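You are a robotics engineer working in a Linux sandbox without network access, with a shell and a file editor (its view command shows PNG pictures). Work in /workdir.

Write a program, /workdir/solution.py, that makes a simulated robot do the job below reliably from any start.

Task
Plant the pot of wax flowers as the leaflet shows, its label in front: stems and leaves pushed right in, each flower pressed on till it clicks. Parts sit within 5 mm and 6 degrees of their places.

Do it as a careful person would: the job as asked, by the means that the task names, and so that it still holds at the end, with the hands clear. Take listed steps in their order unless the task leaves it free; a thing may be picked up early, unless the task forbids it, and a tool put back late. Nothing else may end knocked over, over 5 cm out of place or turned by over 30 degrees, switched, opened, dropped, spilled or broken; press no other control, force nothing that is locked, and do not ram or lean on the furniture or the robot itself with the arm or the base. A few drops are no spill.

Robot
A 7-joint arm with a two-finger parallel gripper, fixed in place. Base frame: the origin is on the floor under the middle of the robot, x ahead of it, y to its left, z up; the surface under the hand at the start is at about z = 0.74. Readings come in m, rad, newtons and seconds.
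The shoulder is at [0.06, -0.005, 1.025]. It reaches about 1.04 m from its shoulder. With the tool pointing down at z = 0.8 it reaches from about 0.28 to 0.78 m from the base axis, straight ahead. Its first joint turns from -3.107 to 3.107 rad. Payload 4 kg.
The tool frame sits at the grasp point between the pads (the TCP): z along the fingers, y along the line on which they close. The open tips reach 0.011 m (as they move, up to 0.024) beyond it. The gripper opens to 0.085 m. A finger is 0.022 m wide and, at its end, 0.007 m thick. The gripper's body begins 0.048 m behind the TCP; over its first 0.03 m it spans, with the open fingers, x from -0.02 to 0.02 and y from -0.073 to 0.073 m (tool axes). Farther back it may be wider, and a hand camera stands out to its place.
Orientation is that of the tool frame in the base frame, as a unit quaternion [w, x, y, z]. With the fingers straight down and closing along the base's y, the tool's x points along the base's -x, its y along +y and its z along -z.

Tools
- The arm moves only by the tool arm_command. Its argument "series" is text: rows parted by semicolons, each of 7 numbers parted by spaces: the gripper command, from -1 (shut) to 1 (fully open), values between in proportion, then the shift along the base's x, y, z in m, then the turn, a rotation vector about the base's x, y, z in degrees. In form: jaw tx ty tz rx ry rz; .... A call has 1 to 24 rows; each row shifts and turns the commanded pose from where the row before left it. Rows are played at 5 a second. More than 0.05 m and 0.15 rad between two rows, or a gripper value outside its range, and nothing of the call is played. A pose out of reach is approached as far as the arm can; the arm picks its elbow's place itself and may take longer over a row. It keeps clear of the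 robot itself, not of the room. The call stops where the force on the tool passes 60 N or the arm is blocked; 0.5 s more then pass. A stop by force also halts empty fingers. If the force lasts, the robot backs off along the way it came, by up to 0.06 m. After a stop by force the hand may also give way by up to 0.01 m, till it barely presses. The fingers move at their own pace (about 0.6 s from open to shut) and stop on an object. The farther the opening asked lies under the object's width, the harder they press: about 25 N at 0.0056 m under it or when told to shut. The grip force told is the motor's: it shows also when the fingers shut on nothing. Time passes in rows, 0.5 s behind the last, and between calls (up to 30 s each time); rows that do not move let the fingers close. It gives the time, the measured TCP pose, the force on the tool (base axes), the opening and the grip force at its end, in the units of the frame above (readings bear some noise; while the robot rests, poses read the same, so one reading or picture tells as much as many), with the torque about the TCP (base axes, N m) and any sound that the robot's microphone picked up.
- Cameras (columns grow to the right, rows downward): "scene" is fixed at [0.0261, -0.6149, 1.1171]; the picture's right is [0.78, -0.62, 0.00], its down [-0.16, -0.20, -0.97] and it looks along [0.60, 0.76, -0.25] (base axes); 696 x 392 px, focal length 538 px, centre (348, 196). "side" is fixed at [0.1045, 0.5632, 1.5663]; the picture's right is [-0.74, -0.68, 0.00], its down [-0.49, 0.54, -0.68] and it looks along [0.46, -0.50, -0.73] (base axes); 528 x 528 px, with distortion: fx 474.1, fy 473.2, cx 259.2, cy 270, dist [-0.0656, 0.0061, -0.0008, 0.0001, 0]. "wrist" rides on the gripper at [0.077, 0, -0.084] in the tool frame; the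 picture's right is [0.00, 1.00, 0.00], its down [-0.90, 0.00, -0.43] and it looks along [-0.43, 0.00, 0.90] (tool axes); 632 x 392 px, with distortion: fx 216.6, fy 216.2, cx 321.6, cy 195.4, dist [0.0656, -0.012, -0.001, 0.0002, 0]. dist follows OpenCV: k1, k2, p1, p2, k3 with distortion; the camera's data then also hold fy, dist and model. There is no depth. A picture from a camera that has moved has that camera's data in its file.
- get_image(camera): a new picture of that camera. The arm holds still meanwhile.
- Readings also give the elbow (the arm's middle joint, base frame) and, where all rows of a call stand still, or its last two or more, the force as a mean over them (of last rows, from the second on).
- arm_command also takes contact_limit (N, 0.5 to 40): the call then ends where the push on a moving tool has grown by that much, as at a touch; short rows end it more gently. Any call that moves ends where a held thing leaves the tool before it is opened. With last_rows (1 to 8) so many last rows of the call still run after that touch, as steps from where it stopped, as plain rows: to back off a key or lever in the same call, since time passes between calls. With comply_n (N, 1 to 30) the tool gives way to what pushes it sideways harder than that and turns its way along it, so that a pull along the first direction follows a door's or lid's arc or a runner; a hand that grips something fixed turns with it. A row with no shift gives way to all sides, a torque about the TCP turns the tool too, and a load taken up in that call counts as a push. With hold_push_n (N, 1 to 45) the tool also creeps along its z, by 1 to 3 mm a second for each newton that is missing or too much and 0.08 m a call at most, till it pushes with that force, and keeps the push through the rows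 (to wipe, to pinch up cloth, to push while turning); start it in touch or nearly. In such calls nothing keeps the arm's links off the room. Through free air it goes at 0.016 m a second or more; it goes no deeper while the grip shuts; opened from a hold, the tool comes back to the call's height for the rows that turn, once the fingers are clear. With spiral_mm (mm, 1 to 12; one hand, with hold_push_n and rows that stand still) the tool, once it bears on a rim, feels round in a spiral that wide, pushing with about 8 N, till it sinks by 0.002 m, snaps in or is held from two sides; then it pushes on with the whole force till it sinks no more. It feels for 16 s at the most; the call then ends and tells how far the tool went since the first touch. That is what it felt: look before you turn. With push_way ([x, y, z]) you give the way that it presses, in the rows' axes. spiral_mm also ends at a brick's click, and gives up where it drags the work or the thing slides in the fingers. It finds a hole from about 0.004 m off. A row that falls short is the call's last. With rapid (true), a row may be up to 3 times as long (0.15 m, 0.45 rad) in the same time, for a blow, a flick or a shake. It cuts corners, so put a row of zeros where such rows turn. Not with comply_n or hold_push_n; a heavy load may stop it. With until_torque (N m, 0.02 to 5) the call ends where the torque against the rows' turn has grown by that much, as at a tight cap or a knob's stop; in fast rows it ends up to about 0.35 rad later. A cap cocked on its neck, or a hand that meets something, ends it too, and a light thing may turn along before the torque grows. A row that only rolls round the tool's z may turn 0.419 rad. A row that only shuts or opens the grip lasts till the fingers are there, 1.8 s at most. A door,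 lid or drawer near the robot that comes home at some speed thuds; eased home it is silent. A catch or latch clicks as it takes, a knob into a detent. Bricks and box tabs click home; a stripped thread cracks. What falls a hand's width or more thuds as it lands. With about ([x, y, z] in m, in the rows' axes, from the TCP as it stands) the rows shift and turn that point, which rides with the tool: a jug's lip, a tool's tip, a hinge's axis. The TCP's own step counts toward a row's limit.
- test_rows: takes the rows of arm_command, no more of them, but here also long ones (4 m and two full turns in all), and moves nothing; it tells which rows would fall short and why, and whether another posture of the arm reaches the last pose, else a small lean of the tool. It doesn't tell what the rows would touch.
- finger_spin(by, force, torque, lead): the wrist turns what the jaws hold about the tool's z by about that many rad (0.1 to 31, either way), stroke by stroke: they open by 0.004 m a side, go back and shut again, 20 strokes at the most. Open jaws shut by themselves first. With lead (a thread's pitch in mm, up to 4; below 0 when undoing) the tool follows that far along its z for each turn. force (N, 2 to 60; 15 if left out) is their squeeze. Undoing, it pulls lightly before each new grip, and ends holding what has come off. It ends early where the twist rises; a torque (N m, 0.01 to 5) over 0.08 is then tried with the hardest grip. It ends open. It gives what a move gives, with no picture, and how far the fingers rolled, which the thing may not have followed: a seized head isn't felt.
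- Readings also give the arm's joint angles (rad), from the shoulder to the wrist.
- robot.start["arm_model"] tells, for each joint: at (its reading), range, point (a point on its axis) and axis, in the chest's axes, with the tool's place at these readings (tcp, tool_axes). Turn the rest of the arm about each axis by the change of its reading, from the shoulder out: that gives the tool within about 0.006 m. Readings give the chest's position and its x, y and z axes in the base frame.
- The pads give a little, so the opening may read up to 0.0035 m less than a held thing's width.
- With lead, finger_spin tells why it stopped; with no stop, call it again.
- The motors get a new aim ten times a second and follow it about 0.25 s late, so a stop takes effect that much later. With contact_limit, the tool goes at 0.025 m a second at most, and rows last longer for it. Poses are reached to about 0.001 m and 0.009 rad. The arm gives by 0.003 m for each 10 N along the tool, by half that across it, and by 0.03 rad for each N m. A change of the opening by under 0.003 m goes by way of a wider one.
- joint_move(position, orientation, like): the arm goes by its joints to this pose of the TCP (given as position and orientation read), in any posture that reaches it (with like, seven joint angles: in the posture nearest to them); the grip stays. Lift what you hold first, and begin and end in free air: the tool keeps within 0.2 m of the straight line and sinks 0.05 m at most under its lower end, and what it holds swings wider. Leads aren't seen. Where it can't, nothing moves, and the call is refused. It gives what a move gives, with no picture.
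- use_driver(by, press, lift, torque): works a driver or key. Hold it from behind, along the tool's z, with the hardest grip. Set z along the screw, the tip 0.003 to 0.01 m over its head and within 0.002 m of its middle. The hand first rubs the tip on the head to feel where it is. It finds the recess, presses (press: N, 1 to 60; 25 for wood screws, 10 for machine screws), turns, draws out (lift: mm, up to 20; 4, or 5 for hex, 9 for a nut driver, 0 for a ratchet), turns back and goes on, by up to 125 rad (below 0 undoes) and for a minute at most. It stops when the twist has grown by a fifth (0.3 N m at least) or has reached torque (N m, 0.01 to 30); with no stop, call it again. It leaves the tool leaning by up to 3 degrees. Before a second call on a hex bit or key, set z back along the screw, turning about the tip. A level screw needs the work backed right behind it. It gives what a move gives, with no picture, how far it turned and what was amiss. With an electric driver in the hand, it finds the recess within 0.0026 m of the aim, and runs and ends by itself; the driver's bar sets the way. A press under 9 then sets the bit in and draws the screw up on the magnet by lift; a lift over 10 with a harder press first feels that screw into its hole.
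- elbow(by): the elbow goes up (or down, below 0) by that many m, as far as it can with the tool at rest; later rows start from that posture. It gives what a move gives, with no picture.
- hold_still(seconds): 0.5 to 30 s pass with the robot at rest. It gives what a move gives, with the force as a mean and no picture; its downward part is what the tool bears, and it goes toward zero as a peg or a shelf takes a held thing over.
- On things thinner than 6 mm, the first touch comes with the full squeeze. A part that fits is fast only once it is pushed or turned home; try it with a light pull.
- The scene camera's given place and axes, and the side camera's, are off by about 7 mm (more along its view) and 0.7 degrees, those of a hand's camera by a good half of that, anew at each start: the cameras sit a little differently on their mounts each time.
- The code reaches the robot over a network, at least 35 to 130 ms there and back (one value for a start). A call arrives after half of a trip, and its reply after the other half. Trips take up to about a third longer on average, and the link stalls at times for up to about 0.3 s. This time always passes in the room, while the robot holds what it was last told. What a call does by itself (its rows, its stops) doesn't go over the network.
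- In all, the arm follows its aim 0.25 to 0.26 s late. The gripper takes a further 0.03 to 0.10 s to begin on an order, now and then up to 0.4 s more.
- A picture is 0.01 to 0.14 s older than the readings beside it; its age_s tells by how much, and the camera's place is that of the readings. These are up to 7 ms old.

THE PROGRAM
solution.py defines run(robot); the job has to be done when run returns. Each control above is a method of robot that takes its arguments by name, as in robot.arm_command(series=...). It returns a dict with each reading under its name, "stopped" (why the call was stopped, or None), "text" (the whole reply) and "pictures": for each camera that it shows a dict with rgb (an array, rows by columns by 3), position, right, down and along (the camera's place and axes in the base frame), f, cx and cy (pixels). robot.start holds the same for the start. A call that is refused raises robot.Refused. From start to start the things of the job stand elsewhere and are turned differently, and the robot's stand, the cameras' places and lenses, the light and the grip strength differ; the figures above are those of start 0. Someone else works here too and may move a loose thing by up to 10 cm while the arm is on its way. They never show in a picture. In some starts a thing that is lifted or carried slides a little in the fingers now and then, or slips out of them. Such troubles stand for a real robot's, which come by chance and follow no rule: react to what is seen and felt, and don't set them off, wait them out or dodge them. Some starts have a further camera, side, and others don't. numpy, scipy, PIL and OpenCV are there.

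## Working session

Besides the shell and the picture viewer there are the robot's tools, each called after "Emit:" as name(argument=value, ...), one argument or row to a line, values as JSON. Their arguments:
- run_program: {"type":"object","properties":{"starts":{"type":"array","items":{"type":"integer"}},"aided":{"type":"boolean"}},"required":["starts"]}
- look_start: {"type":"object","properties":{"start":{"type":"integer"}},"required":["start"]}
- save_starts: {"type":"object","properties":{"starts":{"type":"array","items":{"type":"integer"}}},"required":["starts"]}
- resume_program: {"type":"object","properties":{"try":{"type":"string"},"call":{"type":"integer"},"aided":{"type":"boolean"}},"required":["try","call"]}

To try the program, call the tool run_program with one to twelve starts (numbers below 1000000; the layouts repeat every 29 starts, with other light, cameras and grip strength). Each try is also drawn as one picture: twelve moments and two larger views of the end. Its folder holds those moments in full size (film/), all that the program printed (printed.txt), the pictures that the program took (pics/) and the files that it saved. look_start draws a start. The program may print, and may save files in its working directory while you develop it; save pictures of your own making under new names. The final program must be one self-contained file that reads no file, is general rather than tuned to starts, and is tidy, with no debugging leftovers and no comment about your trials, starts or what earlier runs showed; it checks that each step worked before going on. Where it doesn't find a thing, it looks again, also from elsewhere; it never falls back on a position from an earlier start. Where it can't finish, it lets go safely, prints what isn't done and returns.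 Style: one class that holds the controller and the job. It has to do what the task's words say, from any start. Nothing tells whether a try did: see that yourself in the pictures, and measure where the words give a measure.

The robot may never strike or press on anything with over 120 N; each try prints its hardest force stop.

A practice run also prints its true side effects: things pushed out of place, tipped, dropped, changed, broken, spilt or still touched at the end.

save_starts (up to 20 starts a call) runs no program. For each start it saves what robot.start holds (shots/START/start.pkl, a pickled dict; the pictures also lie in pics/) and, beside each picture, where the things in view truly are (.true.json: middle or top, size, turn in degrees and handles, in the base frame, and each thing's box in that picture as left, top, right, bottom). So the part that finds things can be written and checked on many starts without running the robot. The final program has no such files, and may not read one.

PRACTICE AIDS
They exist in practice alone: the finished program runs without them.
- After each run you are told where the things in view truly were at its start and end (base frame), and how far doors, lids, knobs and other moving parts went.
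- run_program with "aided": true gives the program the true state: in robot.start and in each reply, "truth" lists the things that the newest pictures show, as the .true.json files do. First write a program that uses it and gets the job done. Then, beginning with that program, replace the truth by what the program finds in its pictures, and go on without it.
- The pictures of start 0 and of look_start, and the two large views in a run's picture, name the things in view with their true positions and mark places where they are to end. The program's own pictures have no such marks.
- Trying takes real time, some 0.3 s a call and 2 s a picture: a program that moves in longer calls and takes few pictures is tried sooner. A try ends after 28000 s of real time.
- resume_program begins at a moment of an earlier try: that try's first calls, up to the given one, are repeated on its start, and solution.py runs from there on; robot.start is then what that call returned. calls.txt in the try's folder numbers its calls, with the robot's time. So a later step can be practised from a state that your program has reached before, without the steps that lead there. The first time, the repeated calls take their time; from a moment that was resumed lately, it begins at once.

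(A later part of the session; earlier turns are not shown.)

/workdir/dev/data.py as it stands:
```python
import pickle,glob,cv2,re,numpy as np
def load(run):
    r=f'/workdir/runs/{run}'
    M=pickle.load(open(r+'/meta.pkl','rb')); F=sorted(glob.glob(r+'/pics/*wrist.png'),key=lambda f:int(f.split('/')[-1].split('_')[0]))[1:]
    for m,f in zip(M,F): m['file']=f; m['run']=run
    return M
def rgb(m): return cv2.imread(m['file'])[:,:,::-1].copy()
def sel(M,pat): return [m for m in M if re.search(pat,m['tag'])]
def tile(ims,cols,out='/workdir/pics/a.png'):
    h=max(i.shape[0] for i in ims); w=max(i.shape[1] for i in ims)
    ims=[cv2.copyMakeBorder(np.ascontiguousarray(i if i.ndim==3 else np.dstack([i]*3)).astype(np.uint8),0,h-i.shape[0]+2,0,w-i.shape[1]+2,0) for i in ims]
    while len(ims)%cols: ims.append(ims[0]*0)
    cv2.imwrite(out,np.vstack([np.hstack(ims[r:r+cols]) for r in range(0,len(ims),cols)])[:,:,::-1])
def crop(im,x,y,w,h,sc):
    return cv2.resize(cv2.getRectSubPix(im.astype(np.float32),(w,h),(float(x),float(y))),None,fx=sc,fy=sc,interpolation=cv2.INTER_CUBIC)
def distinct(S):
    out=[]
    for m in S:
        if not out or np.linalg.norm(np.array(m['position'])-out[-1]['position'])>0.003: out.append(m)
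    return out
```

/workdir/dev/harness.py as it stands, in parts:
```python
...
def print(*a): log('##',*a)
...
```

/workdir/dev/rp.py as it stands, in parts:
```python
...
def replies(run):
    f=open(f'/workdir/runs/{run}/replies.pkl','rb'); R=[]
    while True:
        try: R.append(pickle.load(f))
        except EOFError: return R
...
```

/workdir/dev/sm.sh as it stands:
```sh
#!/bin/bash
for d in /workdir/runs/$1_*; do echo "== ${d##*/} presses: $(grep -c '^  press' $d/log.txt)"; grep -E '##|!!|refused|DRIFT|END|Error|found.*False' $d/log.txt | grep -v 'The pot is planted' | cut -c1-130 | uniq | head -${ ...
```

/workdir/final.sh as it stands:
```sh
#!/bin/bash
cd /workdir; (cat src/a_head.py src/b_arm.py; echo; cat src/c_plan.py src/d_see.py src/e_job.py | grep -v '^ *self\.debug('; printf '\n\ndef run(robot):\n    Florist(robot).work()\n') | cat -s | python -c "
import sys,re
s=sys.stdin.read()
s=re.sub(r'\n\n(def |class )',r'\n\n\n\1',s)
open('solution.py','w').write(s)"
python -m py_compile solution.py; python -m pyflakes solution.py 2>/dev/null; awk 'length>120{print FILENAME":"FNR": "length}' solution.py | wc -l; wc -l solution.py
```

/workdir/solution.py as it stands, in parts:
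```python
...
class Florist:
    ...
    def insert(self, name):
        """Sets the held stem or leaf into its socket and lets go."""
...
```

Emit:
run_program(
  starts=[1025,1026,1028,1033,1036,1037,1038,1039,1040,1041,1042,1043],
  aided=true,
)

```text
start 1025: the program ran to its end; ended at 1001 s after 652 calls; force stops 0; side effects: none; picture: runs/046_start1025/film.png
truly, at the start (base frame, m): clay flower pot middle [0.706, 0.124, 0.777], turned 14.0 degrees; short stem middle [0.566, 0.355, 0.789], turned -67.0 degrees; short stem middle [0.585, 0.309, 0.789], turned -67.0 degrees; medium stem middle [0.608, 0.4, 0.806], turned -67.0 degrees; medium stem middle [0.627, 0.354, 0.806], turned -67.0 degrees; long stem middle [0.59, 0.447, 0.824], turned -67.0 degrees; leaf pick middle [0.68, 0.279, 0.745], turned 134.0 degrees; leaf pick middle [0.519, 0.062, 0.745], turned 89.0 degrees; pink peony head middle [0.547, -0.297, 0.755], turned 68.0 degrees; blue blossom head middle [0.803, -0.237, 0.752], turned -56.0 degrees; orange succulent head middle [0.756, -0.096, 0.755], turned 177.0 degrees; white daisy head middle [0.722, -0.013, 0.75], turned -146.0 degrees; red rose head middle [0.671, -0.164, 0.759], turned -28.0 degrees; stem holder middle [0.592, 0.366, 0.756], turned -67.0 degrees
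truly, at the end (base frame, m): clay flower pot middle [0.686, 0.119, 0.777], turned -80.0 degrees; short stem middle [0.668, 0.093, 0.824], turned -150.0 degrees; short stem middle [0.66, 0.138, 0.824], turned -70.0 degrees; medium stem middle [0.717, 0.098, 0.841], turned -92.0 degrees; medium stem middle [0.708, 0.15, 0.841], turned -114.0 degrees; long stem middle [0.685, 0.121, 0.86], turned -85.0 degrees; leaf pick middle [0.677, 0.174, 0.838], turned -79.0 degrees; leaf pick middle [0.696, 0.065, 0.838], turned -81.0 degrees; pink peony head middle [0.648, 0.146, 0.875], turned 134.0 degrees; blue blossom head middle [0.661, 0.081, 0.872], turned -16.0 degrees; orange succulent head middle [0.719, 0.166, 0.908], turned 167.0 degrees; white daisy head middle [0.731, 0.087, 0.903], turned 82.0 degrees; red rose head middle [0.683, 0.123, 0.951], turned -29.0 degrees; flower pot leaflet middle [0.969, 0.11, 0.873], turned -90.0 degrees; stem holder middle [0.591, 0.366, 0.756], turned -67.0 degrees

start 1026: the program ran to its end; ended at 1017 s after 660 calls; force stops 0; side effects: none; picture: runs/046_start1026/film.png
truly, at the start (base frame, m): clay flower pot middle [0.65, 0.01, 0.777], turned -90.0 degrees; short stem middle [0.671, 0.26, 0.789], turned -85.0 degrees; short stem middle [0.676, 0.21, 0.789], turned -85.0 degrees; medium stem middle [0.725, 0.29, 0.806], turned -85.0 degrees; medium stem middle [0.729, 0.24, 0.806], turned -85.0 degrees; long stem middle [0.722, 0.341, 0.824], turned -85.0 degrees; leaf pick middle [0.529, 0.133, 0.745], turned -24.0 degrees; leaf pick middle [0.697, 0.114, 0.745], turned -90.0 degrees; pink peony head middle [0.465, -0.203, 0.755], turned -95.0 degrees; blue blossom head middle [0.466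, -0.045, 0.752], turned 162.0 degrees; orange succulent head middle [0.507, -0.298, 0.755], turned -115.0 degrees; white daisy head middle [0.651, -0.158, 0.75], turned -32.0 degrees; red rose head middle [0.66, -0.344, 0.759], turned 14.0 degrees
truly, at the end (base frame, m): clay flower pot middle [0.65, 0.01, 0.777], turned -90.0 degrees; short stem middle [0.627, -0.013, 0.824], turned 179.0 degrees; short stem middle [0.627, 0.033, 0.824], turned -67.0 degrees; medium stem middle [0.676, -0.016, 0.841], turned -116.0 degrees; medium stem middle [0.676, 0.036, 0.841], turned -145.0 degrees; long stem middle [0.649, 0.01, 0.86], turned -134.0 degrees; leaf pick middle [0.65, 0.065, 0.838], turned 90.0 degrees; leaf pick middle [0.65, -0.045, 0.838], turned 92.0 degrees; pink peony head middle [0.617, 0.043, 0.875], turned -37.0 degrees; blue blossom head middle [0.618, -0.022, 0.872], turned 124.0 degrees; orange succulent head middle [0.69, 0.05, 0.908], turned -117.0 degrees; white daisy head middle [0.689, -0.029, 0.903], turned -81.0 degrees; red rose head middle [0.647, 0.009, 0.951], turned 33.0 degrees; flower pot leaflet middle [0.906, -0.025, 0.873], turned -91.0 degrees; stem holder middle [0.7, 0.263, 0.756], turned -85.0 degrees

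start 1028: the program ran to its end; ended at 1083 s after 766 calls; force stops 0; side effects: none; picture: runs/046_start1028/film.png
truly, at the start (base frame, m): clay flower pot middle [0.63, 0.232, 0.777], turned 10.0 degrees; short stem middle [0.493, 0.425, 0.789], turned -92.0 degrees; short stem middle [0.491, 0.375, 0.789], turned -92.0 degrees; medium stem middle [0.55, 0.448, 0.806], turned -92.0 degrees; medium stem middle [0.548, 0.398, 0.806], turned -92.0 degrees; long stem middle [0.553, 0.498, 0.824], turned -92.0 degrees; leaf pick middle [0.666, 0.374, 0.745], turned -72.0 degrees; leaf pick middle [0.699, 0.526, 0.745], turned -20.0 degrees; pink peony head middle [0.431, -0.155, 0.755], turned -136.0 degrees; blue blossom head middle [0.56, 0.049, 0.752], turned 159.0 degrees; orange succulent head middle [0.664, -0.019, 0.755], turned 59.0 degrees; white daisy head middle [0.452, 0.207, 0.75], turned -7.0 degrees; red rose head middle [0.575, -0.095, 0.759], turned -45.0 degrees; stem holder middle [0.521, 0.424, 0.756], turned -92.0 degrees
truly, at the end (base frame, m): clay flower pot middle [0.636, 0.241, 0.777], turned -67.0 degrees; short stem middle [0.624, 0.211, 0.824], turned -170.0 degrees; short stem middle [0.606, 0.253, 0.824], turned -86.0 degrees; medium stem middle [0.671, 0.228, 0.841], turned -112.0 degrees; medium stem middle [0.65, 0.276, 0.841], turned -146.0 degrees; long stem middle [0.634, 0.242, 0.86], turned -82.0 degrees; leaf pick middle [0.658, 0.191, 0.838], turned -65.0 degrees; leaf pick middle [0.615, 0.292, 0.838], turned 111.0 degrees; pink peony head middle [0.593, 0.259, 0.875], turned -35.0 degrees; blue blossom head middle [0.619, 0.199, 0.872], turned 144.0 degrees; orange succulent head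 middle [0.657, 0.294, 0.908], turned 66.0 degrees; white daisy head middle [0.687, 0.221, 0.903], turned 83.0 degrees; red rose head middle [0.632, 0.244, 0.951], turned -45.0 degrees; flower pot leaflet middle [0.869, 0.21, 0.873], turned -90.0 degrees; stem holder middle [0.521, 0.424, 0.756], turned -92.0 degrees

start 1033: the program ran to its end; ended at 936 s after 620 calls; force stops 0; side effects: none; picture: runs/046_start1033/film.png
truly, at the start (base frame, m): clay flower pot middle [0.643, -0.188, 0.777], turned -178.0 degrees; short stem middle [0.632, -0.005, 0.789], turned -90.0 degrees; short stem middle [0.632, -0.055, 0.789], turned -90.0 degrees; medium stem middle [0.688, 0.02, 0.806], turned -90.0 degrees; medium stem middle [0.688, -0.03, 0.806], turned -90.0 degrees; long stem middle [0.69, 0.071, 0.824], turned -90.0 degrees; leaf pick middle [0.632, 0.145, 0.745], turned -85.0 degrees; leaf pick middle [0.528, -0.097, 0.745], turned 177.0 degrees; pink peony head middle [0.511, -0.31, 0.755], turned -33.0 degrees; blue blossom head middle [0.533, -0.424, 0.752], turned -50.0 degrees; orange succulent head middle [0.698, -0.611, 0.755], turned -74.0 degrees; white daisy head middle [0.515, -0.526, 0.75], turned -86.0 degrees; red rose head middle [0.639, -0.312, 0.759], turned -84.0 degrees; stem holder middle [0.66, -0.005, 0.756], turned -90.0 degrees
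truly, at the end (base frame, m): clay flower pot middle [0.653, -0.192, 0.777], turned -109.0 degrees; short stem middle [0.624, -0.206, 0.824], turned -169.0 degrees; short stem middle [0.639, -0.163, 0.824], turned -77.0 degrees; medium stem middle [0.669, -0.226, 0.841], turned -122.0 degrees; medium stem middle [0.687, -0.176, 0.841], turned -141.0 degrees; long stem middle [0.655, -0.194, 0.86], turned -100.0 degrees; leaf pick middle [0.635, -0.244, 0.838], turned 69.0 degrees; leaf pick middle [0.672, -0.14, 0.838], turned -109.0 degrees; pink peony head middle [0.633, -0.15, 0.875], turned 10.0 degrees; blue blossom head middle [0.612, -0.213, 0.871], turned -77.0 degrees; orange succulent head middle [0.705, -0.168, 0.908], turned -25.0 degrees; white daisy head middle [0.677, -0.242, 0.903], turned -25.0 degrees; red rose head middle [0.657, -0.197, 0.951], turned -84.0 degrees; flower pot leaflet middle [0.858, -0.24, 0.873], turned -86.0 degrees; stem holder middle [0.66, -0.005, 0.756], turned -90.0 degrees

start 1036: the program ran to its end; ended at 931 s after 642 calls; force stops 0; side effects: none; picture: runs/046_start1036/film.png
truly, at the start (base frame, m): clay flower pot middle [0.603, 0.056, 0.777], turned -175.0 degrees; short stem middle [0.569, 0.368, 0.789], turned -122.0 degrees; short stem middle [0.542, 0.326, 0.789], turned -122.0 degrees; medium stem middle [0.629, 0.359, 0.806], turned -122.0 degrees; medium stem middle [0.602, 0.317, 0.806], turned -122.0 degrees; long stem middle [0.658, 0.401, 0.824], turned -122.0 degrees; leaf pick middle [0.499, 0.337, 0.745], turned -41.0 degrees; leaf pick middle [0.474, 0.14, 0.745], turned -146.0 degrees; pink peony head middle [0.712, -0.082, 0.755], turned 144.0 degrees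; blue blossom head middle [0.71, 0.068, 0.752], turned 176.0 degrees; orange succulent head middle [0.584, 0.189, 0.755], turned -17.0 degrees; white daisy head middle [0.592, -0.068, 0.75], turned -50.0 degrees; red rose head middle [0.487, -0.262, 0.759], turned -71.0 degrees; dried moss pack middle [0.86, -0.33, 0.785], turned -95.0 degrees
truly, at the end (base frame, m): clay flower pot middle [0.611, 0.056, 0.777], turned -81.0 degrees; short stem middle [0.592, 0.03, 0.824], turned 133.0 degrees; short stem middle [0.585, 0.075, 0.824], turned -152.0 degrees; medium stem middle [0.641, 0.034, 0.841], turned -102.0 degrees; medium stem middle [0.633, 0.085, 0.841], turned -124.0 degrees; long stem middle [0.61, 0.057, 0.86], turned -132.0 degrees; leaf pick middle [0.62, 0.001, 0.838], turned 103.0 degrees; leaf pick middle [0.603, 0.11, 0.838], turned -81.0 degrees; pink peony head middle [0.574, 0.083, 0.875], turned 173.0 degrees; blue blossom head middle [0.583, 0.018, 0.871], turned -137.0 degrees; orange succulent head middle [0.644, 0.101, 0.908], turned -9.0 degrees; white daisy head middle [0.655, 0.023, 0.903], turned 121.0 degrees; red rose head middle [0.608, 0.06, 0.951], turned -31.0 degrees; flower pot leaflet middle [0.869, 0.11, 0.873], turned -90.0 degrees

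start 1037: the program ran to its end; ended at 999 s after 684 calls; force stops 0; side effects: none; picture: runs/046_start1037/film.png
truly, at the start (base frame, m): clay flower pot middle [0.565, 0.202, 0.777], turned -171.0 degrees; short stem middle [0.543, 0.392, 0.789], turned -91.0 degrees; short stem middle [0.542, 0.342, 0.789], turned -91.0 degrees; medium stem middle [0.6, 0.416, 0.806], turned -91.0 degrees; medium stem middle [0.599, 0.366, 0.806], turned -91.0 degrees; long stem middle [0.598, 0.465, 0.824], turned -91.0 degrees; leaf pick middle [0.665, 0.477, 0.745], turned 143.0 degrees; leaf pick middle [0.663, 0.561, 0.745], turned 57.0 degrees; pink peony head middle [0.593, -0.125, 0.755], turned -148.0 degrees; blue blossom head middle [0.57, 0.043, 0.752], turned 9.0 degrees; orange succulent head middle [0.441, 0.008, 0.755], turned -120.0 degrees; white daisy head middle [0.663, 0.038, 0.75], turned 89.0 degrees; red rose head middle [0.51, -0.172, 0.759], turned -86.0 degrees; stem holder middle [0.571, 0.391, 0.756], turned -91.0 degrees
truly, at the end (base frame, m): clay flower pot middle [0.57, 0.207, 0.777], turned -68.0 degrees; short stem middle [0.557, 0.178, 0.824], turned -171.0 degrees; short stem middle [0.54, 0.22, 0.824], turned -92.0 degrees; medium stem middle [0.604, 0.193, 0.841], turned -74.0 degrees; medium stem middle [0.584, 0.242, 0.841], turned -79.0 degrees; long stem middle [0.57, 0.209, 0.86], turned -91.0 degrees; leaf pick middle [0.549, 0.259, 0.838], turned 113.0 degrees; leaf pick middle [0.59, 0.156, 0.838], turned 111.0 degrees; pink peony head middle [0.527, 0.226, 0.875], turned -99.0 degrees; blue blossom head middle [0.552, 0.165, 0.871], turned -20.0 degrees; orange succulent head middle [0.592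, 0.259, 0.908], turned -152.0 degrees; white daisy head middle [0.62, 0.186, 0.903], turned 86.0 degrees; red rose head middle [0.571, 0.212, 0.951], turned -86.0 degrees; flower pot leaflet middle [0.826, 0.253, 0.873], turned -84.0 degrees; stem holder middle [0.571, 0.391, 0.756], turned -91.0 degrees

start 1038: the program ran to its end; ended at 981 s after 646 calls; force stops 0; side effects: none; picture: runs/046_start1038/film.png
truly, at the start (base frame, m): clay flower pot middle [0.644, 0.007, 0.777], turned -104.0 degrees; short stem middle [0.647, 0.225, 0.789], turned -99.0 degrees; short stem middle [0.64, 0.176, 0.789], turned -99.0 degrees; medium stem middle [0.706, 0.241, 0.806], turned -99.0 degrees; medium stem middle [0.699, 0.192, 0.806], turned -99.0 degrees; long stem middle [0.716, 0.291, 0.824], turned -99.0 degrees; leaf pick middle [0.415, 0.128, 0.745], turned 112.0 degrees; leaf pick middle [0.602, 0.316, 0.745], turned -157.0 degrees; pink peony head middle [0.652, -0.303, 0.755], turned 84.0 degrees; blue blossom head middle [0.621, -0.128, 0.752], turned 28.0 degrees; orange succulent head middle [0.522, -0.085, 0.755], turned 176.0 degrees; white daisy head middle [0.429, 0.036, 0.75], turned -14.0 degrees; red rose head middle [0.664, -0.376, 0.759], turned 154.0 degrees; stem holder middle [0.675, 0.221, 0.756], turned -99.0 degrees
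truly, at the end (base frame, m): clay flower pot middle [0.648, 0.007, 0.777], turned -92.0 degrees; short stem middle [0.625, -0.015, 0.824], turned 178.0 degrees; short stem middle [0.626, 0.031, 0.824], turned -82.0 degrees; medium stem middle [0.673, -0.02, 0.841], turned -111.0 degrees; medium stem middle [0.675, 0.032, 0.841], turned -126.0 degrees; long stem middle [0.648, 0.007, 0.86], turned -108.0 degrees; leaf pick middle [0.646, -0.048, 0.838], turned -93.0 degrees; leaf pick middle [0.65, 0.062, 0.838], turned 89.0 degrees; pink peony head middle [0.616, 0.041, 0.875], turned 122.0 degrees; blue blossom head middle [0.616, -0.025, 0.872], turned -15.0 degrees; orange succulent head middle [0.689, 0.046, 0.908], turned 148.0 degrees; white daisy head middle [0.685, -0.033, 0.903], turned 46.0 degrees; red rose head middle [0.648, 0.007, 0.951], turned -156.0 degrees; flower pot leaflet middle [0.869, 0.01, 0.873], turned -90.0 degrees; stem holder middle [0.674, 0.221, 0.756], turned -99.0 degrees

start 1039: the program ran to its end; ended at 1183 s after 760 calls; force stops 0; side effects: none; picture: runs/046_start1039/film.png
truly, at the start (base frame, m): clay flower pot middle [0.353, -0.556, 0.777], turned 51.0 degrees; short stem middle [0.514, -0.38, 0.789], turned -135.0 degrees; short stem middle [0.479, -0.415, 0.789], turned -135.0 degrees; medium stem middle [0.571, -0.402, 0.806], turned -135.0 degrees; medium stem middle [0.536, -0.437, 0.806], turned -135.0 degrees; long stem middle [0.609, -0.367, 0.824], turned -135.0 degrees; leaf pick middle [0.356, -0.328, 0.745], turned -6.0 degrees; leaf pick middle [0.582, -0.496, 0.745], turned -41.0 degrees; pink peony head middle [0.028, -0.769, 0.755], turned 127.0 degrees; blue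 blossom head middle [0.12, -0.5, 0.752], turned 138.0 degrees; orange succulent head middle [0.206, -0.46, 0.755], turned -31.0 degrees; white daisy head middle [0.222, -0.821, 0.75], turned -38.0 degrees; red rose head middle [0.105, -0.665, 0.759], turned -97.0 degrees; stem holder middle [0.534, -0.399, 0.756], turned -135.0 degrees
truly, at the end (base frame, m): clay flower pot middle [0.354, -0.567, 0.777], turned -153.0 degrees; short stem middle [0.323, -0.557, 0.824], turned 157.0 degrees; short stem middle [0.364, -0.536, 0.824], turned -136.0 degrees; medium stem middle [0.342, -0.602, 0.841], turned -166.0 degrees; medium stem middle [0.389, -0.578, 0.841], turned -174.0 degrees; long stem middle [0.355, -0.568, 0.86], turned -155.0 degrees; leaf pick middle [0.305, -0.592, 0.838], turned 27.0 degrees; leaf pick middle [0.403, -0.542, 0.838], turned -152.0 degrees; pink peony head middle [0.368, -0.523, 0.875], turned 127.0 degrees; blue blossom head middle [0.31, -0.552, 0.871], turned 126.0 degrees; orange succulent head middle [0.407, -0.584, 0.908], turned -53.0 degrees; white daisy head middle [0.337, -0.619, 0.903], turned -38.0 degrees; red rose head middle [0.357, -0.569, 0.951], turned -87.0 degrees; flower pot leaflet middle [0.551, -0.737, 0.873], turned -133.0 degrees; stem holder middle [0.534, -0.399, 0.756], turned -135.0 degrees

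start 1040: the program ran to its end; ended at 1677 s after 1080 calls; force stops 0; side effects: none; picture: runs/046_start1040/film.png
truly, at the start (base frame, m): clay flower pot middle [0.611, -0.036, 0.777], turned -90.0 degrees; short stem middle [0.558, 0.18, 0.789], turned -89.0 degrees; short stem middle [0.558, 0.13, 0.789], turned -89.0 degrees; medium stem middle [0.614, 0.206, 0.806], turned -89.0 degrees; medium stem middle [0.614, 0.156, 0.806], turned -89.0 degrees; long stem middle [0.615, 0.256, 0.824], turned -89.0 degrees; leaf pick middle [0.753, -0.025, 0.745], turned 135.0 degrees; leaf pick middle [0.712, 0.201, 0.745], turned -149.0 degrees; pink peony head middle [0.508, -0.304, 0.755], turned 78.0 degrees; blue blossom head middle [0.46, -0.217, 0.752], turned -23.0 degrees; orange succulent head middle [0.703, -0.375, 0.755], turned 3.0 degrees; white daisy head middle [0.613, -0.239, 0.75], turned 82.0 degrees; red rose head middle [0.4, -0.064, 0.759], turned -92.0 degrees; stem holder middle [0.586, 0.18, 0.756], turned -89.0 degrees
truly, at the end (base frame, m): clay flower pot middle [0.611, -0.036, 0.777], turned -90.0 degrees; short stem middle [0.588, -0.059, 0.824], turned -179.0 degrees; short stem middle [0.588, -0.013, 0.824], turned -73.0 degrees; medium stem middle [0.637, -0.062, 0.841], turned -92.0 degrees; medium stem middle [0.637, -0.01, 0.841], turned -71.0 degrees; long stem middle [0.61, -0.034, 0.86], turned -121.0 degrees; leaf pick middle [0.611, -0.091, 0.838], turned 93.0 degrees; leaf pick middle [0.61, 0.019, 0.838], turned 90.0 degrees; pink peony head middle [0.577, -0.004, 0.875], turned 119.0 degrees; blue blossom head middle [0.579, -0.069, 0.872], turned -21.0 degrees; orange succulent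 head middle [0.65, 0.004, 0.908], turned 74.0 degrees; white daisy head middle [0.649, -0.075, 0.903], turned 101.0 degrees; red rose head middle [0.61, -0.031, 0.951], turned 63.0 degrees; stem holder middle [0.586, 0.181, 0.756], turned -90.0 degrees; flower pot leaflet middle [0.919, 0.01, 0.873], turned -90.0 degrees

start 1041: the program ran to its end; ended at 970 s after 662 calls; force stops 0; side effects: none; picture: runs/046_start1041/film.png
truly, at the start (base frame, m): clay flower pot middle [0.646, 0.074, 0.777], turned -91.0 degrees; short stem middle [0.576, 0.267, 0.789], turned -96.0 degrees; short stem middle [0.571, 0.217, 0.789], turned -96.0 degrees; medium stem middle [0.634, 0.286, 0.806], turned -96.0 degrees; medium stem middle [0.629, 0.236, 0.806], turned -96.0 degrees; long stem middle [0.641, 0.336, 0.824], turned -96.0 degrees; leaf pick middle [0.764, 0.235, 0.745], turned 175.0 degrees; leaf pick middle [0.648, 0.494, 0.745], turned -145.0 degrees; pink peony head middle [0.697, -0.294, 0.755], turned 12.0 degrees; blue blossom head middle [0.498, -0.155, 0.752], turned -44.0 degrees; orange succulent head middle [0.513, 0.052, 0.755], turned 51.0 degrees; white daisy head middle [0.593, -0.091, 0.75], turned -167.0 degrees; red rose head middle [0.72, -0.078, 0.759], turned 155.0 degrees; stem holder middle [0.604, 0.264, 0.756], turned -96.0 degrees
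truly, at the end (base frame, m): clay flower pot middle [0.647, 0.074, 0.777], turned -89.0 degrees; short stem middle [0.625, 0.05, 0.824], turned -168.0 degrees; short stem middle [0.623, 0.096, 0.824], turned -79.0 degrees; medium stem middle [0.674, 0.048, 0.841], turned -118.0 degrees; medium stem middle [0.672, 0.1, 0.841], turned -115.0 degrees; long stem middle [0.646, 0.072, 0.86], turned -115.0 degrees; leaf pick middle [0.645, 0.129, 0.838], turned -90.0 degrees; leaf pick middle [0.648, 0.019, 0.838], turned 91.0 degrees; pink peony head middle [0.612, 0.106, 0.875], turned 80.0 degrees; blue blossom head middle [0.615, 0.04, 0.871], turned -63.0 degrees; orange succulent head middle [0.686, 0.115, 0.908], turned 41.0 degrees; white daisy head middle [0.687, 0.036, 0.903], turned -27.0 degrees; red rose head middle [0.646, 0.069, 0.951], turned -164.0 degrees; flower pot leaflet middle [0.919, 0.06, 0.873], turned -90.0 degrees; stem holder middle [0.604, 0.264, 0.756], turned -96.0 degrees

start 1042: the program ran to its end; ended at 1064 s after 714 calls; force stops 0; side effects: none; picture: runs/046_start1042/film.png
truly, at the start (base frame, m): clay flower pot middle [0.612, 0.036, 0.777], turned -94.0 degrees; short stem middle [0.659, 0.278, 0.789], turned -85.0 degrees; short stem middle [0.663, 0.228, 0.789], turned -85.0 degrees; medium stem middle [0.713, 0.307, 0.806], turned -85.0 degrees; medium stem middle [0.717, 0.257, 0.806], turned -85.0 degrees; long stem middle [0.711, 0.358, 0.824], turned -85.0 degrees; leaf pick middle [0.49, 0.169, 0.745], turned 113.0 degrees; leaf pick middle [0.484, 0.3, 0.745], turned -44.0 degrees; pink peony head middle [0.485, -0.159, 0.755], turned -88.0 degrees; blue blossom head middle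 [0.401, -0.022, 0.752], turned 176.0 degrees; orange succulent head middle [0.684, -0.161, 0.755], turned -83.0 degrees; white daisy head middle [0.609, -0.08, 0.75], turned 85.0 degrees; red rose head middle [0.564, -0.313, 0.759], turned -175.0 degrees; stem holder middle [0.687, 0.28, 0.756], turned -85.0 degrees
truly, at the end (base frame, m): clay flower pot middle [0.613, 0.035, 0.777], turned -90.0 degrees; short stem middle [0.59, 0.012, 0.824], turned -155.0 degrees; short stem middle [0.59, 0.057, 0.824], turned -56.0 degrees; medium stem middle [0.639, 0.009, 0.841], turned -87.0 degrees; medium stem middle [0.639, 0.061, 0.841], turned -82.0 degrees; long stem middle [0.614, 0.036, 0.86], turned -87.0 degrees; leaf pick middle [0.613, -0.021, 0.838], turned -90.0 degrees; leaf pick middle [0.612, 0.09, 0.838], turned 93.0 degrees; pink peony head middle [0.579, 0.068, 0.875], turned -49.0 degrees; blue blossom head middle [0.58, 0.002, 0.871], turned -152.0 degrees; orange succulent head middle [0.652, 0.074, 0.908], turned -80.0 degrees; white daisy head middle [0.651, -0.004, 0.903], turned 55.0 degrees; red rose head middle [0.616, 0.038, 0.951], turned -154.0 degrees; flower pot leaflet middle [0.869, 0.06, 0.873], turned -90.0 degrees; stem holder middle [0.687, 0.28, 0.756], turned -85.0 degrees

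start 1043: the program ran to its end; ended at 1194 s after 795 calls; force stops 0; side effects: none; picture: runs/046_start1043/film.png
truly, at the start (base frame, m): clay flower pot middle [0.68, 0.104, 0.777], turned -179.0 degrees; short stem middle [0.503, 0.289, 0.789], turned -86.0 degrees; short stem middle [0.506, 0.239, 0.789], turned -86.0 degrees; medium stem middle [0.557, 0.317, 0.806], turned -86.0 degrees; medium stem middle [0.56, 0.267, 0.806], turned -86.0 degrees; long stem middle [0.556, 0.368, 0.824], turned -86.0 degrees; leaf pick middle [0.43, 0.309, 0.745], turned 159.0 degrees; leaf pick middle [0.697, 0.504, 0.745], turned -126.0 degrees; pink peony head middle [0.527, 0.001, 0.755], turned -104.0 degrees; blue blossom head middle [0.5, 0.132, 0.752], turned -19.0 degrees; orange succulent head middle [0.615, -0.238, 0.755], turned -109.0 degrees; white daisy head middle [0.404, -0.037, 0.75], turned 113.0 degrees; red rose head middle [0.803, -0.149, 0.759], turned -97.0 degrees; stem holder middle [0.531, 0.291, 0.756], turned -86.0 degrees
truly, at the end (base frame, m): clay flower pot middle [0.688, 0.108, 0.777], turned -76.0 degrees; short stem middle [0.672, 0.081, 0.824], turned -178.0 degrees; short stem middle [0.661, 0.125, 0.824], turned -66.0 degrees; medium stem middle [0.72, 0.089, 0.841], turned -130.0 degrees; medium stem middle [0.708, 0.14, 0.841], turned -128.0 degrees; long stem middle [0.687, 0.107, 0.86], turned -86.0 degrees; leaf pick middle [0.675, 0.162, 0.838], turned 101.0 degrees; leaf pick middle [0.701, 0.055, 0.838], turned -77.0 degrees; pink peony head middle [0.648, 0.133, 0.875], turned -65.0 degrees; blue blossom head middle [0.665, 0.068, 0.871], turned -68.0 degrees; orange succulent head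 middle [0.718, 0.157, 0.908], turned -31.0 degrees; white daisy head middle [0.736, 0.079, 0.903], turned -161.0 degrees; red rose head middle [0.685, 0.104, 0.951], turned -59.0 degrees; flower pot leaflet middle [0.866, 0.149, 0.873], turned -94.0 degrees; stem holder middle [0.531, 0.291, 0.756], turned -86.0 degrees
```

```bash
cd /workdir && ./final.sh; cmp solution.py dev/final_045.py; dev/sm.sh 046 20
```

```text
0
1861 solution.py
== 046_start1025 presses: 20
  refused joint_move it found no way there; nothing moved
END t1001 c652 p185
== 046_start1026 presses: 22
## Setback: the white head has slid in the fingers.
END t1017 c660 p184
== 046_start1028 presses: 37
    inhand [-1.3 -0.6 -0.6] tilt 25/32 w 0.006 TRUE DRIFT [1.0 0.1 -0.0] 6
    inhand [-1.6 -0.5 -0.4] tilt 25/31 w 0.006 TRUE DRIFT [1.2 -0.2 -0.2] 5
    inhand [-1.7 -0.4 -1.3] tilt 25/32 w 0.006 TRUE DRIFT [1.3 -0.2 0.8] 6
    inhand [-2.0 0.3 -0.6] tilt 25/32 w 0.006 TRUE DRIFT [1.6 -1.0 0.1] 6
    inhand [-1.4 -0.4 -0.6] tilt 25/32 w 0.006 TRUE DRIFT [1.0 -0.3 0.1] 6
    inhand [-1.6 0.0 0.2] tilt 25/32 w 0.006 TRUE DRIFT [1.2 -0.8 -0.7] 6
    inhand !![-1.3 -0.5 -0.7] tilt 25/33 w 0.006 TRUE DRIFT [0.9 -0.0 0.2] 8
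    inhand [-2.2 -0.1 -0.3] tilt 25/33 w 0.006 TRUE DRIFT [1.8 -0.5 -0.3] 7
    inhand !![-1.1 -0.3 -0.1] tilt 25/34 w 0.006 TRUE DRIFT [0.8 -0.2 -0.5] 8
    inhand [-2.1 -0.3 -0.2] tilt 25/33 w 0.006 TRUE DRIFT [1.8 -0.3 -0.3] 7
    inhand [-1.1 -0.3 -0.7] tilt 25/33 w 0.006 TRUE DRIFT [0.8 -0.3 0.2] 7
    inhand [-1.8 -0.3 0.1] tilt 25/33 w 0.006 TRUE DRIFT [1.4 -0.5 -0.6] 7
    inhand [-1.7 -0.8 -1.1] tilt 25/33 w 0.006 TRUE DRIFT [1.4 0.1 0.5] 7
    inhand !![-2.1 -0.7 -0.4] tilt 25/33 w 0.006 TRUE DRIFT [1.7 -0.3 -0.2] 8
    inhand [-1.8 0.1 -0.2] tilt 25/33 w 0.006 TRUE DRIFT [1.4 -0.8 -0.4] 7
    inhand !![-1.3 0.1 -0.9] tilt 25/33 w 0.006 TRUE DRIFT [1.0 -0.9 0.3] 8
## Setback: the leaf did not find its socket.
END t1083 c766 p207
== 046_start1033 presses: 17
  refused joint_move it found no way there; nothing moved
END t936 c620 p171
== 046_start1036 presses: 18
END t931 c642 p188
== 046_start1037 presses: 20
    blade leaf 0.96 top off [4.7 -0.7 14.8] err !![-0.2 0.9 5.7] tilt 27/27 t730 c506 p154
  refused joint_move it found no way there; nothing moved
  inspected leaf False !![-11.1 10.6 4.2] tilt 103/90 yaw 27 0.28 3 t806 c555 p165
## Setback: the leaf was not seen from close by.
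END t1000 c684 p201
== 046_start1038 presses: 21
    inhand [-2.1 2.0 0.5] tilt 14/14 w 0.0416 TRUE DRIFT [1.7 -0.4 -1.1] -0
  refused joint_move it found no way there; nothing moved
END t981 c646 p179
== 046_start1039 presses: 28
## Setback: the pot is not where it was.
  refused joint_move it found no way there; nothing moved
    blade leaf 0.96 top off [4.5 -1.1 15.6] err !![0.5 -0.9 6.0] tilt 27/28 t1130 c730 p203
END t1184 c760 p211
== 046_start1040 presses: 28
    inhand !![-18.7 1.1 -76.8] tilt 0/176 yaw -75 w 0.0414 TRUE DRIFT [17.6 -1.1 76.9] 176
## Setback: the blue head has slid in the fingers.
  !! stop t304 c236 p73 stopped in row 3: the held thing left the tool; the commanded pose is now the measured one
## Setback: the blue head is not in the hand.
    blue head False [ 0.455 -0.217  0.74 ] !![-1.2 16.3 1.0] tilt 0/175 yaw 113
    inhand [0.9 1.0 1.7] tilt 14/15 w 0.0435 TRUE DRIFT [-1.1 -0.8 -1.9] 1
## Setback: the white head has slid in the fingers.
## Setback: the red head is not held as planned.
  !! stop t917 c603 p175 stopped in row 3: the held thing left the tool; the commanded pose is now the measured one
## Setback: the red head is not in the hand.
    red head False [ 0.426 -0.052  0.74 ] !![-3.2 6.2 2.5] tilt 0/72 yaw 174
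  !! stop t1038 c673 p198 the held thing left the tool; the commanded pose is now the measured one
## Setback: the red head is not in the hand.
    red head False [ 0.613 -0.219  0.74 ] !![-2.8 2.9 0.5] tilt 0/178 yaw 89
  refused joint_move it found no way there; nothing moved
  !! stop t1478 c948 p269 the held thing left the tool; the commanded pose is now the measured one
## Setback: the leaf is not in the hand.
END t1677 c1080 p305
== 046_start1041 presses: 21
  refused joint_move it found no way there; nothing moved
END t970 c662 p185
== 046_start1042 presses: 28
    inhand [0.2 0.0 0.3] tilt 13/13 w 0.0125 TRUE DRIFT [0.9 1.4 1.3] -0
    inhand [-0.1 0.6 0.5] tilt 14/14 w 0.0125 TRUE DRIFT [1.4 0.7 1.9] -0
  inspected blue head False !![59.1 22.6 32.8] tilt 155/0 0.06 3 t288 c213 p73
## Setback: the blue head was not seen from close by.
 found 6 False t325 c242 p85 12 views
END t1064 c714 p209
== 046_start1043 presses: 23
    verify white head 0.50 top off [-1.8 -0.1 -0.2] err !![-5.3 0.3 0.1] tilt 13/16 t503 c369 p111
  !! stop t560 c404 p121 the held thing left the tool; the commanded pose is now the measured one
## Setback: the orange head is not in the hand.
    orange head False [0.689 0.03  0.74 ] !![-0.0 0.1 2.0] tilt 0/157 yaw -82
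    tracked !![-2.4 -0.0 4.5] tilt 49/53 yaw -166 0.94 moved 2.8 t734 c500 p150
END t1194 c795 p220
```

```bash
cd /workdir && grep -n "red head" runs/046_start1040/log.txt | cut -c1-150 | head -30; sed -n '/^red head/,/not in the hand/p' runs/046_start1040/log.txt | head -24 | cut -c1-150; echo; grep -n -A28 "^leaf" runs/046_start1028/log.txt | sed -n '1,200p' | grep -v "pot \[" | cut -c1-130 | head -90
```

```text
126:    red head False [ 0.401 -0.063  0.74 ] [1.4 0.6 0.5] tilt 0/0
234:  inspected red head True [0.6 -0.1 0.5] tilt 0/0 0.88 3 t883 c581 p169
236:red head t900 c588 p171 lean 0 at 0.024 skew 0 room 57.0 cost 0.1
240:## Setback: the red head is not held as planned.
243:## Setback: the red head is not in the hand.
251:    red head False [ 0.426 -0.052  0.74 ] !![-3.2 6.2 2.5] tilt 0/72 yaw 174
253:  inspected red head False [-0.7 1.0 0.1] tilt 68/72 yaw -52 0.91 3 t1006 c656 p194
254:red head t1006 c656 p194 lean -60 at 0.024 skew 0 room 49.5 cost 0.6
261:## Setback: the red head is not in the hand.
269:    red head False [ 0.613 -0.219  0.74 ] !![-2.8 2.9 0.5] tilt 0/178 yaw 89
271:  inspected red head False [0.0 0.3 -0.1] tilt 178/178 yaw -147 0.93 3 t1128 c724 p217
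272:red head t1128 c724 p217 lean -135 at 0.024 skew 0 room 17.4 cost 0.1
279:  inspected red head False [0.6 -0.0 0.1] tilt 67/67 yaw 135 0.92 3 t1200 c762 p224
280:red head t1200 c762 p224 lean 45 at 0.024 skew 0 room 44.8 cost 0.0
286:  inspected red head True [0.9 -0.5 0.5] tilt 0/0 0.89 3 t1258 c796 p231
288:red head t1276 c804 p233 lean 0 at 0.024 skew 0 room 57.0 cost 0.0
304:    verify red head 0.83 top off [-3.0 0.9 0.5] err [1.6 1.4 0.3] tilt 1/1 t1300 c828 p241
385:    verify red head 0.83 top off [-5.2 -0.9 0.4] err [0.5 0.5 0.2] tilt 2/2 t1676 c1079 p305
red head t900 c588 p171 lean 0 at 0.024 skew 0 room 57.0 cost 0.1
    tracked [0.2 -0.3 -0.5] tilt 0/0 0.95 moved 0.5 t909 c593 p172
    tracked [-0.1 -0.3 -0.5] tilt 0/0 0.88 moved 0.2 t910 c595 p173
    tracked [-0.4 0.3 -0.5] tilt 0/0 0.85 moved 0.8 t913 c599 p174
## Setback: the red head is not held as planned.
   t916 c602 p175
  !! stop t917 c603 p175 stopped in row 3: the held thing left the tool; the commanded pose is now the measured one
## Setback: the red head is not in the hand.
red head t1006 c656 p194 lean -60 at 0.024 skew 0 room 49.5 cost 0.6
    tracked [0.4 0.2 -0.4] tilt 68/72 yaw -51 0.93 moved 0.8 t1024 c661 p195
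    tracked [0.6 0.6 -0.1] tilt 70/72 yaw -51 0.94 moved 0.6 t1025 c663 p196
    tracked [-0.1 0.6 -0.2] tilt 72/72 yaw -52 0.97 moved 1.0 t1028 c667 p197
  set down [ 0.559 -0.228  0.74 ] [0. 0. 1.] t1032 c670 p198
  !! stop t1038 c673 p198 the held thing left the tool; the commanded pose is now the measured one
   t1038 c673 p198 ['heard: thud']
## Setback: the red head is not in the hand.
red head t1128 c724 p217 lean -135 at 0.024 skew 0 room 17.4 cost 0.1
    tracked [-0.0 0.8 2.0] tilt 178/178 yaw -161 0.96 moved 2.0 t1150 c730 p218
    tracked [-0.9 1.0 1.6] tilt 178/178 yaw 175 0.96 moved 2.0 t1152 c733 p219
    tracked [-1.6 1.0 1.0] tilt 177/178 yaw 122 0.97 moved 2.1 t1155 c737 p220
  set down [ 0.535 -0.274  0.757] [0.45 0.85 0.26] t1159 c740 p221
  refused joint_move it found no way there; nothing moved
  press 2 [-0.5 0.8 18.5] [0.2 -1.7 -4.6] [-0.1, 0.2, 0.6] True
  inspected red head False [0.6 -0.0 0.1] tilt 67/67 yaw 135 0.92 3 t1200 c762 p224

204:leaf t629 c453 p135 lean 50 at 0.058 skew 0 room 19.6 cost 0.0
205-    tracked [-0.8 0.0 -0.7] tilt 90/90 yaw 0 0.96 moved 1.9 t642 c458 p136
206-    tracked [-0.8 0.1 -0.7] tilt 90/90 yaw 1 0.96 moved 0.1 t644 c460 p137
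207-    tracked [-0.6 0.0 -0.5] tilt 90/90 yaw 1 0.95 moved 0.3 t646 c463 p138
208-    hold 0.93 slide 1 swing 0 [-0.1 -0.7 -0.1]
209-    hold 0.93 slide 1 swing -1 [-0.6  0.4  0.7]
210-    inhand [0.1 -0.0 -0.9] tilt 89/90 yaw -0 w 0.0061 
212-    hold 0.89 slide 0 swing -2 [0.  0.8 0. ]
213-    inhand [-0.3 0.2 -0.6] tilt 25/24 w 0.0061 
214-  fit left room 7.7 cost 2.9
216-    hold 0.00 slide 0 swing -2 [-0.  0.  0.]
217-    inhand [-0.4 1.1 1.1] tilt 25/25 w 0.0061 
219-    hold 0.82 slide 0 swing -2 [-0.   0.4 -0. ]
220-    inhand [-0.2 0.9 1.0] tilt 25/25 w 0.0061 
221-  press 3 [0.1 -0.2 21.1] [-0.1 -0.1 -0.7] [2.6, 0.3, -0.9] False
222-    blade leaf 0.95 top off [4.4 2.3 12.9] err [0.4 -0.4 1.3] tilt 27/28 t694 c500 p147
223-  blade error 54.2 proud 13.0 ('true yaw -58', '[-2.1 0.7 11.6]')
225-    blade leaf 0.98 top off [2.7 1.0 6.1] err [-0.1 -0.2 1.2] tilt 26/26 t723 c520 p151
226-  blade error 1.0 proud 6.1 ('true yaw -1', '[-1.2 0.9 4.9]')
228-    blade leaf 0.95 top off [1.8 0.2 1.1] err [-0.1 -0.4 0.8] tilt 26/26 t749 c540 p155
229-  blade error 1.3 proud 1.1 ('true yaw -1', '[-0.9 0.6 0.3]')
230:leaf t749 c540 p155 lean 75 at 0.012 skew -20 room 13.8 cost 1.7
231-    tracked [0.2 -0.5 0.1] tilt 90/90 yaw 1 0.96 moved 0.8 t761 c544 p156
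232-    tracked [0.0 -0.5 0.0] tilt 90/90 yaw 0 0.96 moved 0.2 t762 c546 p157
233-    tracked [-0.1 -0.4 -0.0] tilt 90/90 yaw 0 0.93 moved 0.2 t767 c551 p158
234-    hold 0.19 slide 1 swing -3 [-1.6 -0.  -0.4]
235-  set down [0.423 0.491 0.745] [-0.59 -0.8   0.  ] t769 c554 p159
236-  press 2 [0.6 1.4 18.1] [-0.7 -0.9 0.7] [0.0, -0.6, 0.6] True
237-  inspected leaf True [-0.1 -0.4 0.0] tilt 90/90 yaw -0 0.99 3 t800 c568 p162
238:leaf t800 c568 p162 lean 40 at 0.058 skew 0 room 23.2 cost 0.4
239-    tracked [-0.5 -0.4 -0.6] tilt 90/90 yaw -0 0.96 moved 0.7 t809 c573 p163
240-    tracked [-0.7 -0.3 -0.9] tilt 90/90 yaw -0 0.96 moved 0.3 t810 c575 p164
241-    tracked [-0.7 -0.4 -0.8] tilt 90/90 yaw -0 0.96 moved 0.1 t813 c578 p165
242-    hold 0.92 slide 1 swing -1 [-0.2 -0.2 -0.3]
243-    hold 0.92 slide 1 swing 1 [ 0.5 -0.1 -0.5]
244-    inhand [-0.5 -0.1 -1.2] tilt 91/90 yaw 0 w 0.006 
246-    hold 0.71 slide 0 swing -2 [0.  0.4 0. ]
247-    inhand [-0.9 0.3 -0.1] tilt 25/26 w 0.006 
248-  fit right room 10.6 cost 2.3
250-    hold 0.71 slide 0 swing -6 [-0.  -0.5 -0. ]
251-    inhand [-1.3 -0.6 -0.6] tilt 25/32 w 0.006 TRUE DRIFT [1.0 0.1 -0.0] 6
253-    hold 0.79 slide 0 swing -7 [-0.  -0.4 -0. ]
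254-    inhand [-1.6 -0.5 -0.4] tilt 25/31 w 0.006 TRUE DRIFT [1.2 -0.2 -0.2] 5
255-  press 3 [0.4 0.2 21.4] [0.2 0.1 15.9] [-0.2, -1.2, 1.2] True
256-  press 5 [0.2 0.1 15.9] [0.2 0.3 16.1] [0.6, -0.3, 1.1] True
258-    hold 0.65 slide 0 swing -6 [0.  0.1 0. ]
259-    inhand [-1.7 -0.4 -1.3] tilt 25/32 w 0.006 TRUE DRIFT [1.3 -0.2 0.8] 6
261-    hold 0.67 slide 0 swing -6 [-0.  -0.2 -0. ]
262-    inhand [-2.0 0.3 -0.6] tilt 25/32 w 0.006 TRUE DRIFT [1.6 -1.0 0.1] 6
263-  press 3 [-0.3 0.5 21.5] [-0.2 0.1 15.7] [1.1, 0.1, 0.9] True
264-  press 5 [-0.2 0.1 15.7] [-0.4 -0.1 15.7] [0.4, -1.4, 0.2] True
266-    hold 0.60 slide 0 swing -6 [0. 0. 0.]
--
319:leaf t946 c681 p187 lean 40 at 0.058 skew 0 room 23.2 cost 0.0
320-    tracked [-0.7 -0.2 -0.8] tilt 90/90 yaw -0 0.96 moved 1.0 t956 c687 p188
321-    tracked [-0.5 -0.1 -0.7] tilt 90/90 yaw -0 0.96 moved 0.3 t957 c689 p189
322-    tracked [-0.5 -0.3 -0.6] tilt 90/90 yaw -0 0.95 moved 0.2 t960 c692 p190
323-    hold 0.93 slide 1 swing 0 [-0.  -0.7 -0.1]
324-    hold 0.93 slide 1 swing -2 [-1.3 -0.   1. ]
325-    inhand [0.3 -0.6 -0.4] tilt 88/90 yaw 0 w 0.0059 
327-    hold 0.66 slide 1 swing 0 [ 0.2 -0.4 -0.2]
328-    inhand [-0.1 -0.7 -0.2] tilt 25/24 w 0.0059 
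329-  fit right room 10.2 cost 2.2
331-    hold 0.85 slide 0 swing -1 [0.  0.4 0. ]
332-    inhand [0.0 -0.7 -0.3] tilt 25/24 w 0.0059 
334-    hold 0.86 slide 0 swing -2 [-0.  -0.5 -0. ]
335-    inhand [-0.1 -0.1 0.2] tilt 25/23 w 0.0059 
336-  press 3 [-0.0 0.8 21.6] [-0.1 -0.6 -1.5] [0.7, 1.1, -1.0] False
337-    blade leaf 0.96 top off [3.2 1.7 10.9] err [-0.0 0.2 2.6] tilt 27/27 t1016 c732 p199
338-  blade error 88.2 proud 10.9 ('true yaw -88', '[1.2 -1.1 8.3]')
340-    blade leaf 0.94 top off [2.0 0.5 1.1] err [-0.2 0.5 0.7] tilt 26/26 t1057 c753 p203
341-  blade error -1.4 proud 1.1 ('true yaw 2', '[0.2 -1.1 0.4]')
342-    verify blue head 0.91 top off [2.6 0.2 0.9] err [-1.2 0.8 -0.0] tilt 16/16 t1081 c765 p207
343-    verify pink head 0.88 top off [3.0 0.0 1.2] err [-1.3 -0.3 0.1] tilt 16/16 t1081 c765 p207
344-    verify white head 0.54 top off [5.1 -1.8 -0.1] err [1.1 -1.5 -0.0] tilt 16/16 t1081 c765 p207
345-    verify orange head 0.81 top off [4.0 1.3 1.3] err [-0.8 -0.1 1.0] tilt 16/16 t1081 c765 p207
346-    verify red head 0.82 top off [-4.7 -4.3 0.5] err [0.1 -0.2 0.7] tilt 2/2 t1081 c765 p207
347-## The pot is planted.
```

```bash
cd /workdir && for d in runs/046_*; do echo "${d##*_}: $(grep -E 'verify (long stem|red head)|stem top long' $d/log.txt | sed -E 's/ *(verify|stem top) (long stem|red head) [0-9.]+ top off (\[[^]]*\]) err !?!?(\[[^]]*\]).*/\2\3/' | sed 's/long stem/S/;s/red head/R/' | tr '\n' ' ')"; done; grep -l "contact_limit=\(1[5-9]\|[2-4][0-9]\)" runs/0*/solution.py | head; ls runs | head -30; python - <<'E'
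import sys; sys.path.insert(0,'dev')
from rp import *
R=replies('046_start1033')
T=[o['truth'] for n,k,o in R if isinstance(o,dict) and o.get('truth')][-1]
for t in T: print(t)
E
```

```text
start1025: S[-3.7 -0.2 0.1] S[-4.1 1.1 -0.6] S[-3.9 -0.1 0.3] R[-2.9 -0.9 0.2] R[-4.8 -3.2 0.1] 
start1026: S[0.2 -0.1 -0.0] S[-0.5 -0.6 -0.1] S[-0.7 0.6 0.0] R[-0.7 -2.4 0.2] R[0.8 -3.9 0.3] 
start1028: S[-0.3 3.8 0.4] S[-0.9 4.2 -0.1] S[-2.8 -3.0 0.1] R[-3.9 -1.0 0.4] R[-4.7 -4.3 0.5] 
start1033: S[-0.6 0.2 0.1] S[-2.4 -0.2 -0.2] S[-0.5 0.7 0.2] R[1.7 4.6 -0.3] R[1.9 4.7 -0.5] 
start1036: S[-0.8 0.1 -0.2] S[1.0 -0.5 -0.2] S[0.3 0.6 0.0] R[-3.7 -2.9 0.4] R[-4.8 -3.6 0.3] 
start1037: S[-1.7 2.4 0.5] S[-1.9 2.7 0.2] S[-4.0 -0.7 0.1] R[-3.9 1.8 0.3] R[-4.1 2.6 0.1] 
start1038: S[-1.0 -0.2 -0.1] S[-0.2 -0.2 -0.2] S[-0.4 0.5 0.0] R[-1.7 -0.6 0.2] R[-1.5 0.4 0.1] 
start1039: S[2.2 -1.0 -0.7] S[2.5 -1.6 -0.5] S[1.9 2.5 0.1] R[-0.2 1.0 0.1] R[-2.0 4.2 0.7] 
start1040: S[0.0 4.0 0.5] S[-1.7 4.6 0.0] S[-0.9 4.6 -0.3] S[-1.8 -3.9 0.1] R[-3.0 0.9 0.5] R[-5.2 -0.9 0.4] 
start1041: S[-1.0 3.1 0.6] S[-1.6 4.1 -0.1] S[2.2 -2.8 0.1] R[2.9 -0.0 0.0] R[4.6 -1.7 -0.2] 
start1042: S[-2.0 0.3 -0.0] S[-0.7 -0.2 -0.0] S[-0.5 0.6 0.0] R[-2.9 1.9 0.5] R[-2.8 4.4 0.7] 
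start1043: S[-0.5 -0.2 -0.1] S[2.0 -1.1 -0.0] S[2.4 0.0 -0.7] R[2.0 -3.8 -0.6] R[3.8 -4.1 0.0] 
003_start6
004_start0
005_start0
006_start0
007_start0
008_start0
009_start0
009_start29
010_start0
011_start0
012_start0
013_start0
014_start0
015_start0
016_start0
016_start1
017_start1
017_start10
017_start18
017_start2
017_start24
017_start6
018_start0
018_start1
018_start2
019_start10
020_start10
021_start10
022_start10
023_start32
{'name': 'clay flower pot', 'centre': [0.653, -0.192, 0.777], 'size': [0.12, 0.117, 0.075], 'yaw': -109.0, 'tilt': 0, 'foot_top_z': [0.74, 0.815]}
{'name': 'short stem', 'centre': [0.624, -0.206, 0.824], 'size': [0.013, 0.013, 0.086], 'yaw': -169.0, 'tilt': 16, 'foot_top_z': [0.781, 0.868]}
{'name': 'short stem', 'centre': [0.639, -0.163, 0.824], 'size': [0.013, 0.013, 0.086], 'yaw': -77.0, 'tilt': 16, 'foot_top_z': [0.781, 0.868]}
{'name': 'medium stem', 'centre': [0.669, -0.226, 0.841], 'size': [0.013, 0.013, 0.121], 'yaw': -122.0, 'tilt': 16, 'foot_top_z': [0.781, 0.902]}
{'name': 'medium stem', 'centre': [0.687, -0.176, 0.841], 'size': [0.013, 0.013, 0.121], 'yaw': -141.0, 'tilt': 16, 'foot_top_z': [0.781, 0.901]}
{'name': 'long stem', 'centre': [0.655, -0.194, 0.86], 'size': [0.013, 0.013, 0.156], 'yaw': -100.0, 'tilt': 2, 'foot_top_z': [0.782, 0.938]}
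{'name': 'leaf pick', 'centre': [0.635, -0.244, 0.838], 'size': [0.032, 0.01, 0.118], 'yaw': 69.0, 'tilt': 26, 'foot_top_z': [0.778, 0.898]}
{'name': 'leaf pick', 'centre': [0.672, -0.14, 0.838], 'size': [0.032, 0.01, 0.118], 'yaw': -109.0, 'tilt': 26, 'foot_top_z': [0.778, 0.898]}
{'name': 'pink peony head', 'centre': [0.633, -0.15, 0.875], 'size': [0.046, 0.045, 0.03], 'yaw': 10.0, 'tilt': 16, 'foot_top_z': [0.852, 0.897]}
{'name': 'blue blossom head', 'centre': [0.612, -0.213, 0.871], 'size': [0.044, 0.045, 0.024], 'yaw': -77.0, 'tilt': 16, 'foot_top_z': [0.852, 0.89]}
{'name': 'orange succulent head', 'centre': [0.705, -0.168, 0.908], 'size': [0.045, 0.044, 0.03], 'yaw': -25.0, 'tilt': 16, 'foot_top_z': [0.885, 0.931]}
{'name': 'white daisy head', 'centre': [0.677, -0.242, 0.903], 'size': [0.047, 0.047, 0.02], 'yaw': -25.0, 'tilt': 16, 'foot_top_z': [0.885, 0.922]}
{'name': 'red rose head', 'centre': [0.657, -0.197, 0.951], 'size': [0.042, 0.041, 0.039], 'yaw': -84.0, 'tilt': 2, 'foot_top_z': [0.931, 0.972]}
{'name': 'flower pot leaflet', 'centre': [0.858, -0.24, 0.873], 'size': [0.42, 0.193, 0.265], 'yaw': -86.0, 'tilt': 0, 'foot_top_z': [0.74, 1.005]}
{'name': 'stem holder', 'centre': [0.66, -0.005, 0.756], 'size': [0.2, 0.105, 0.032], 'yaw': -90.0, 'tilt': 0, 'foot_top_z': [0.74, 0.772]}
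```

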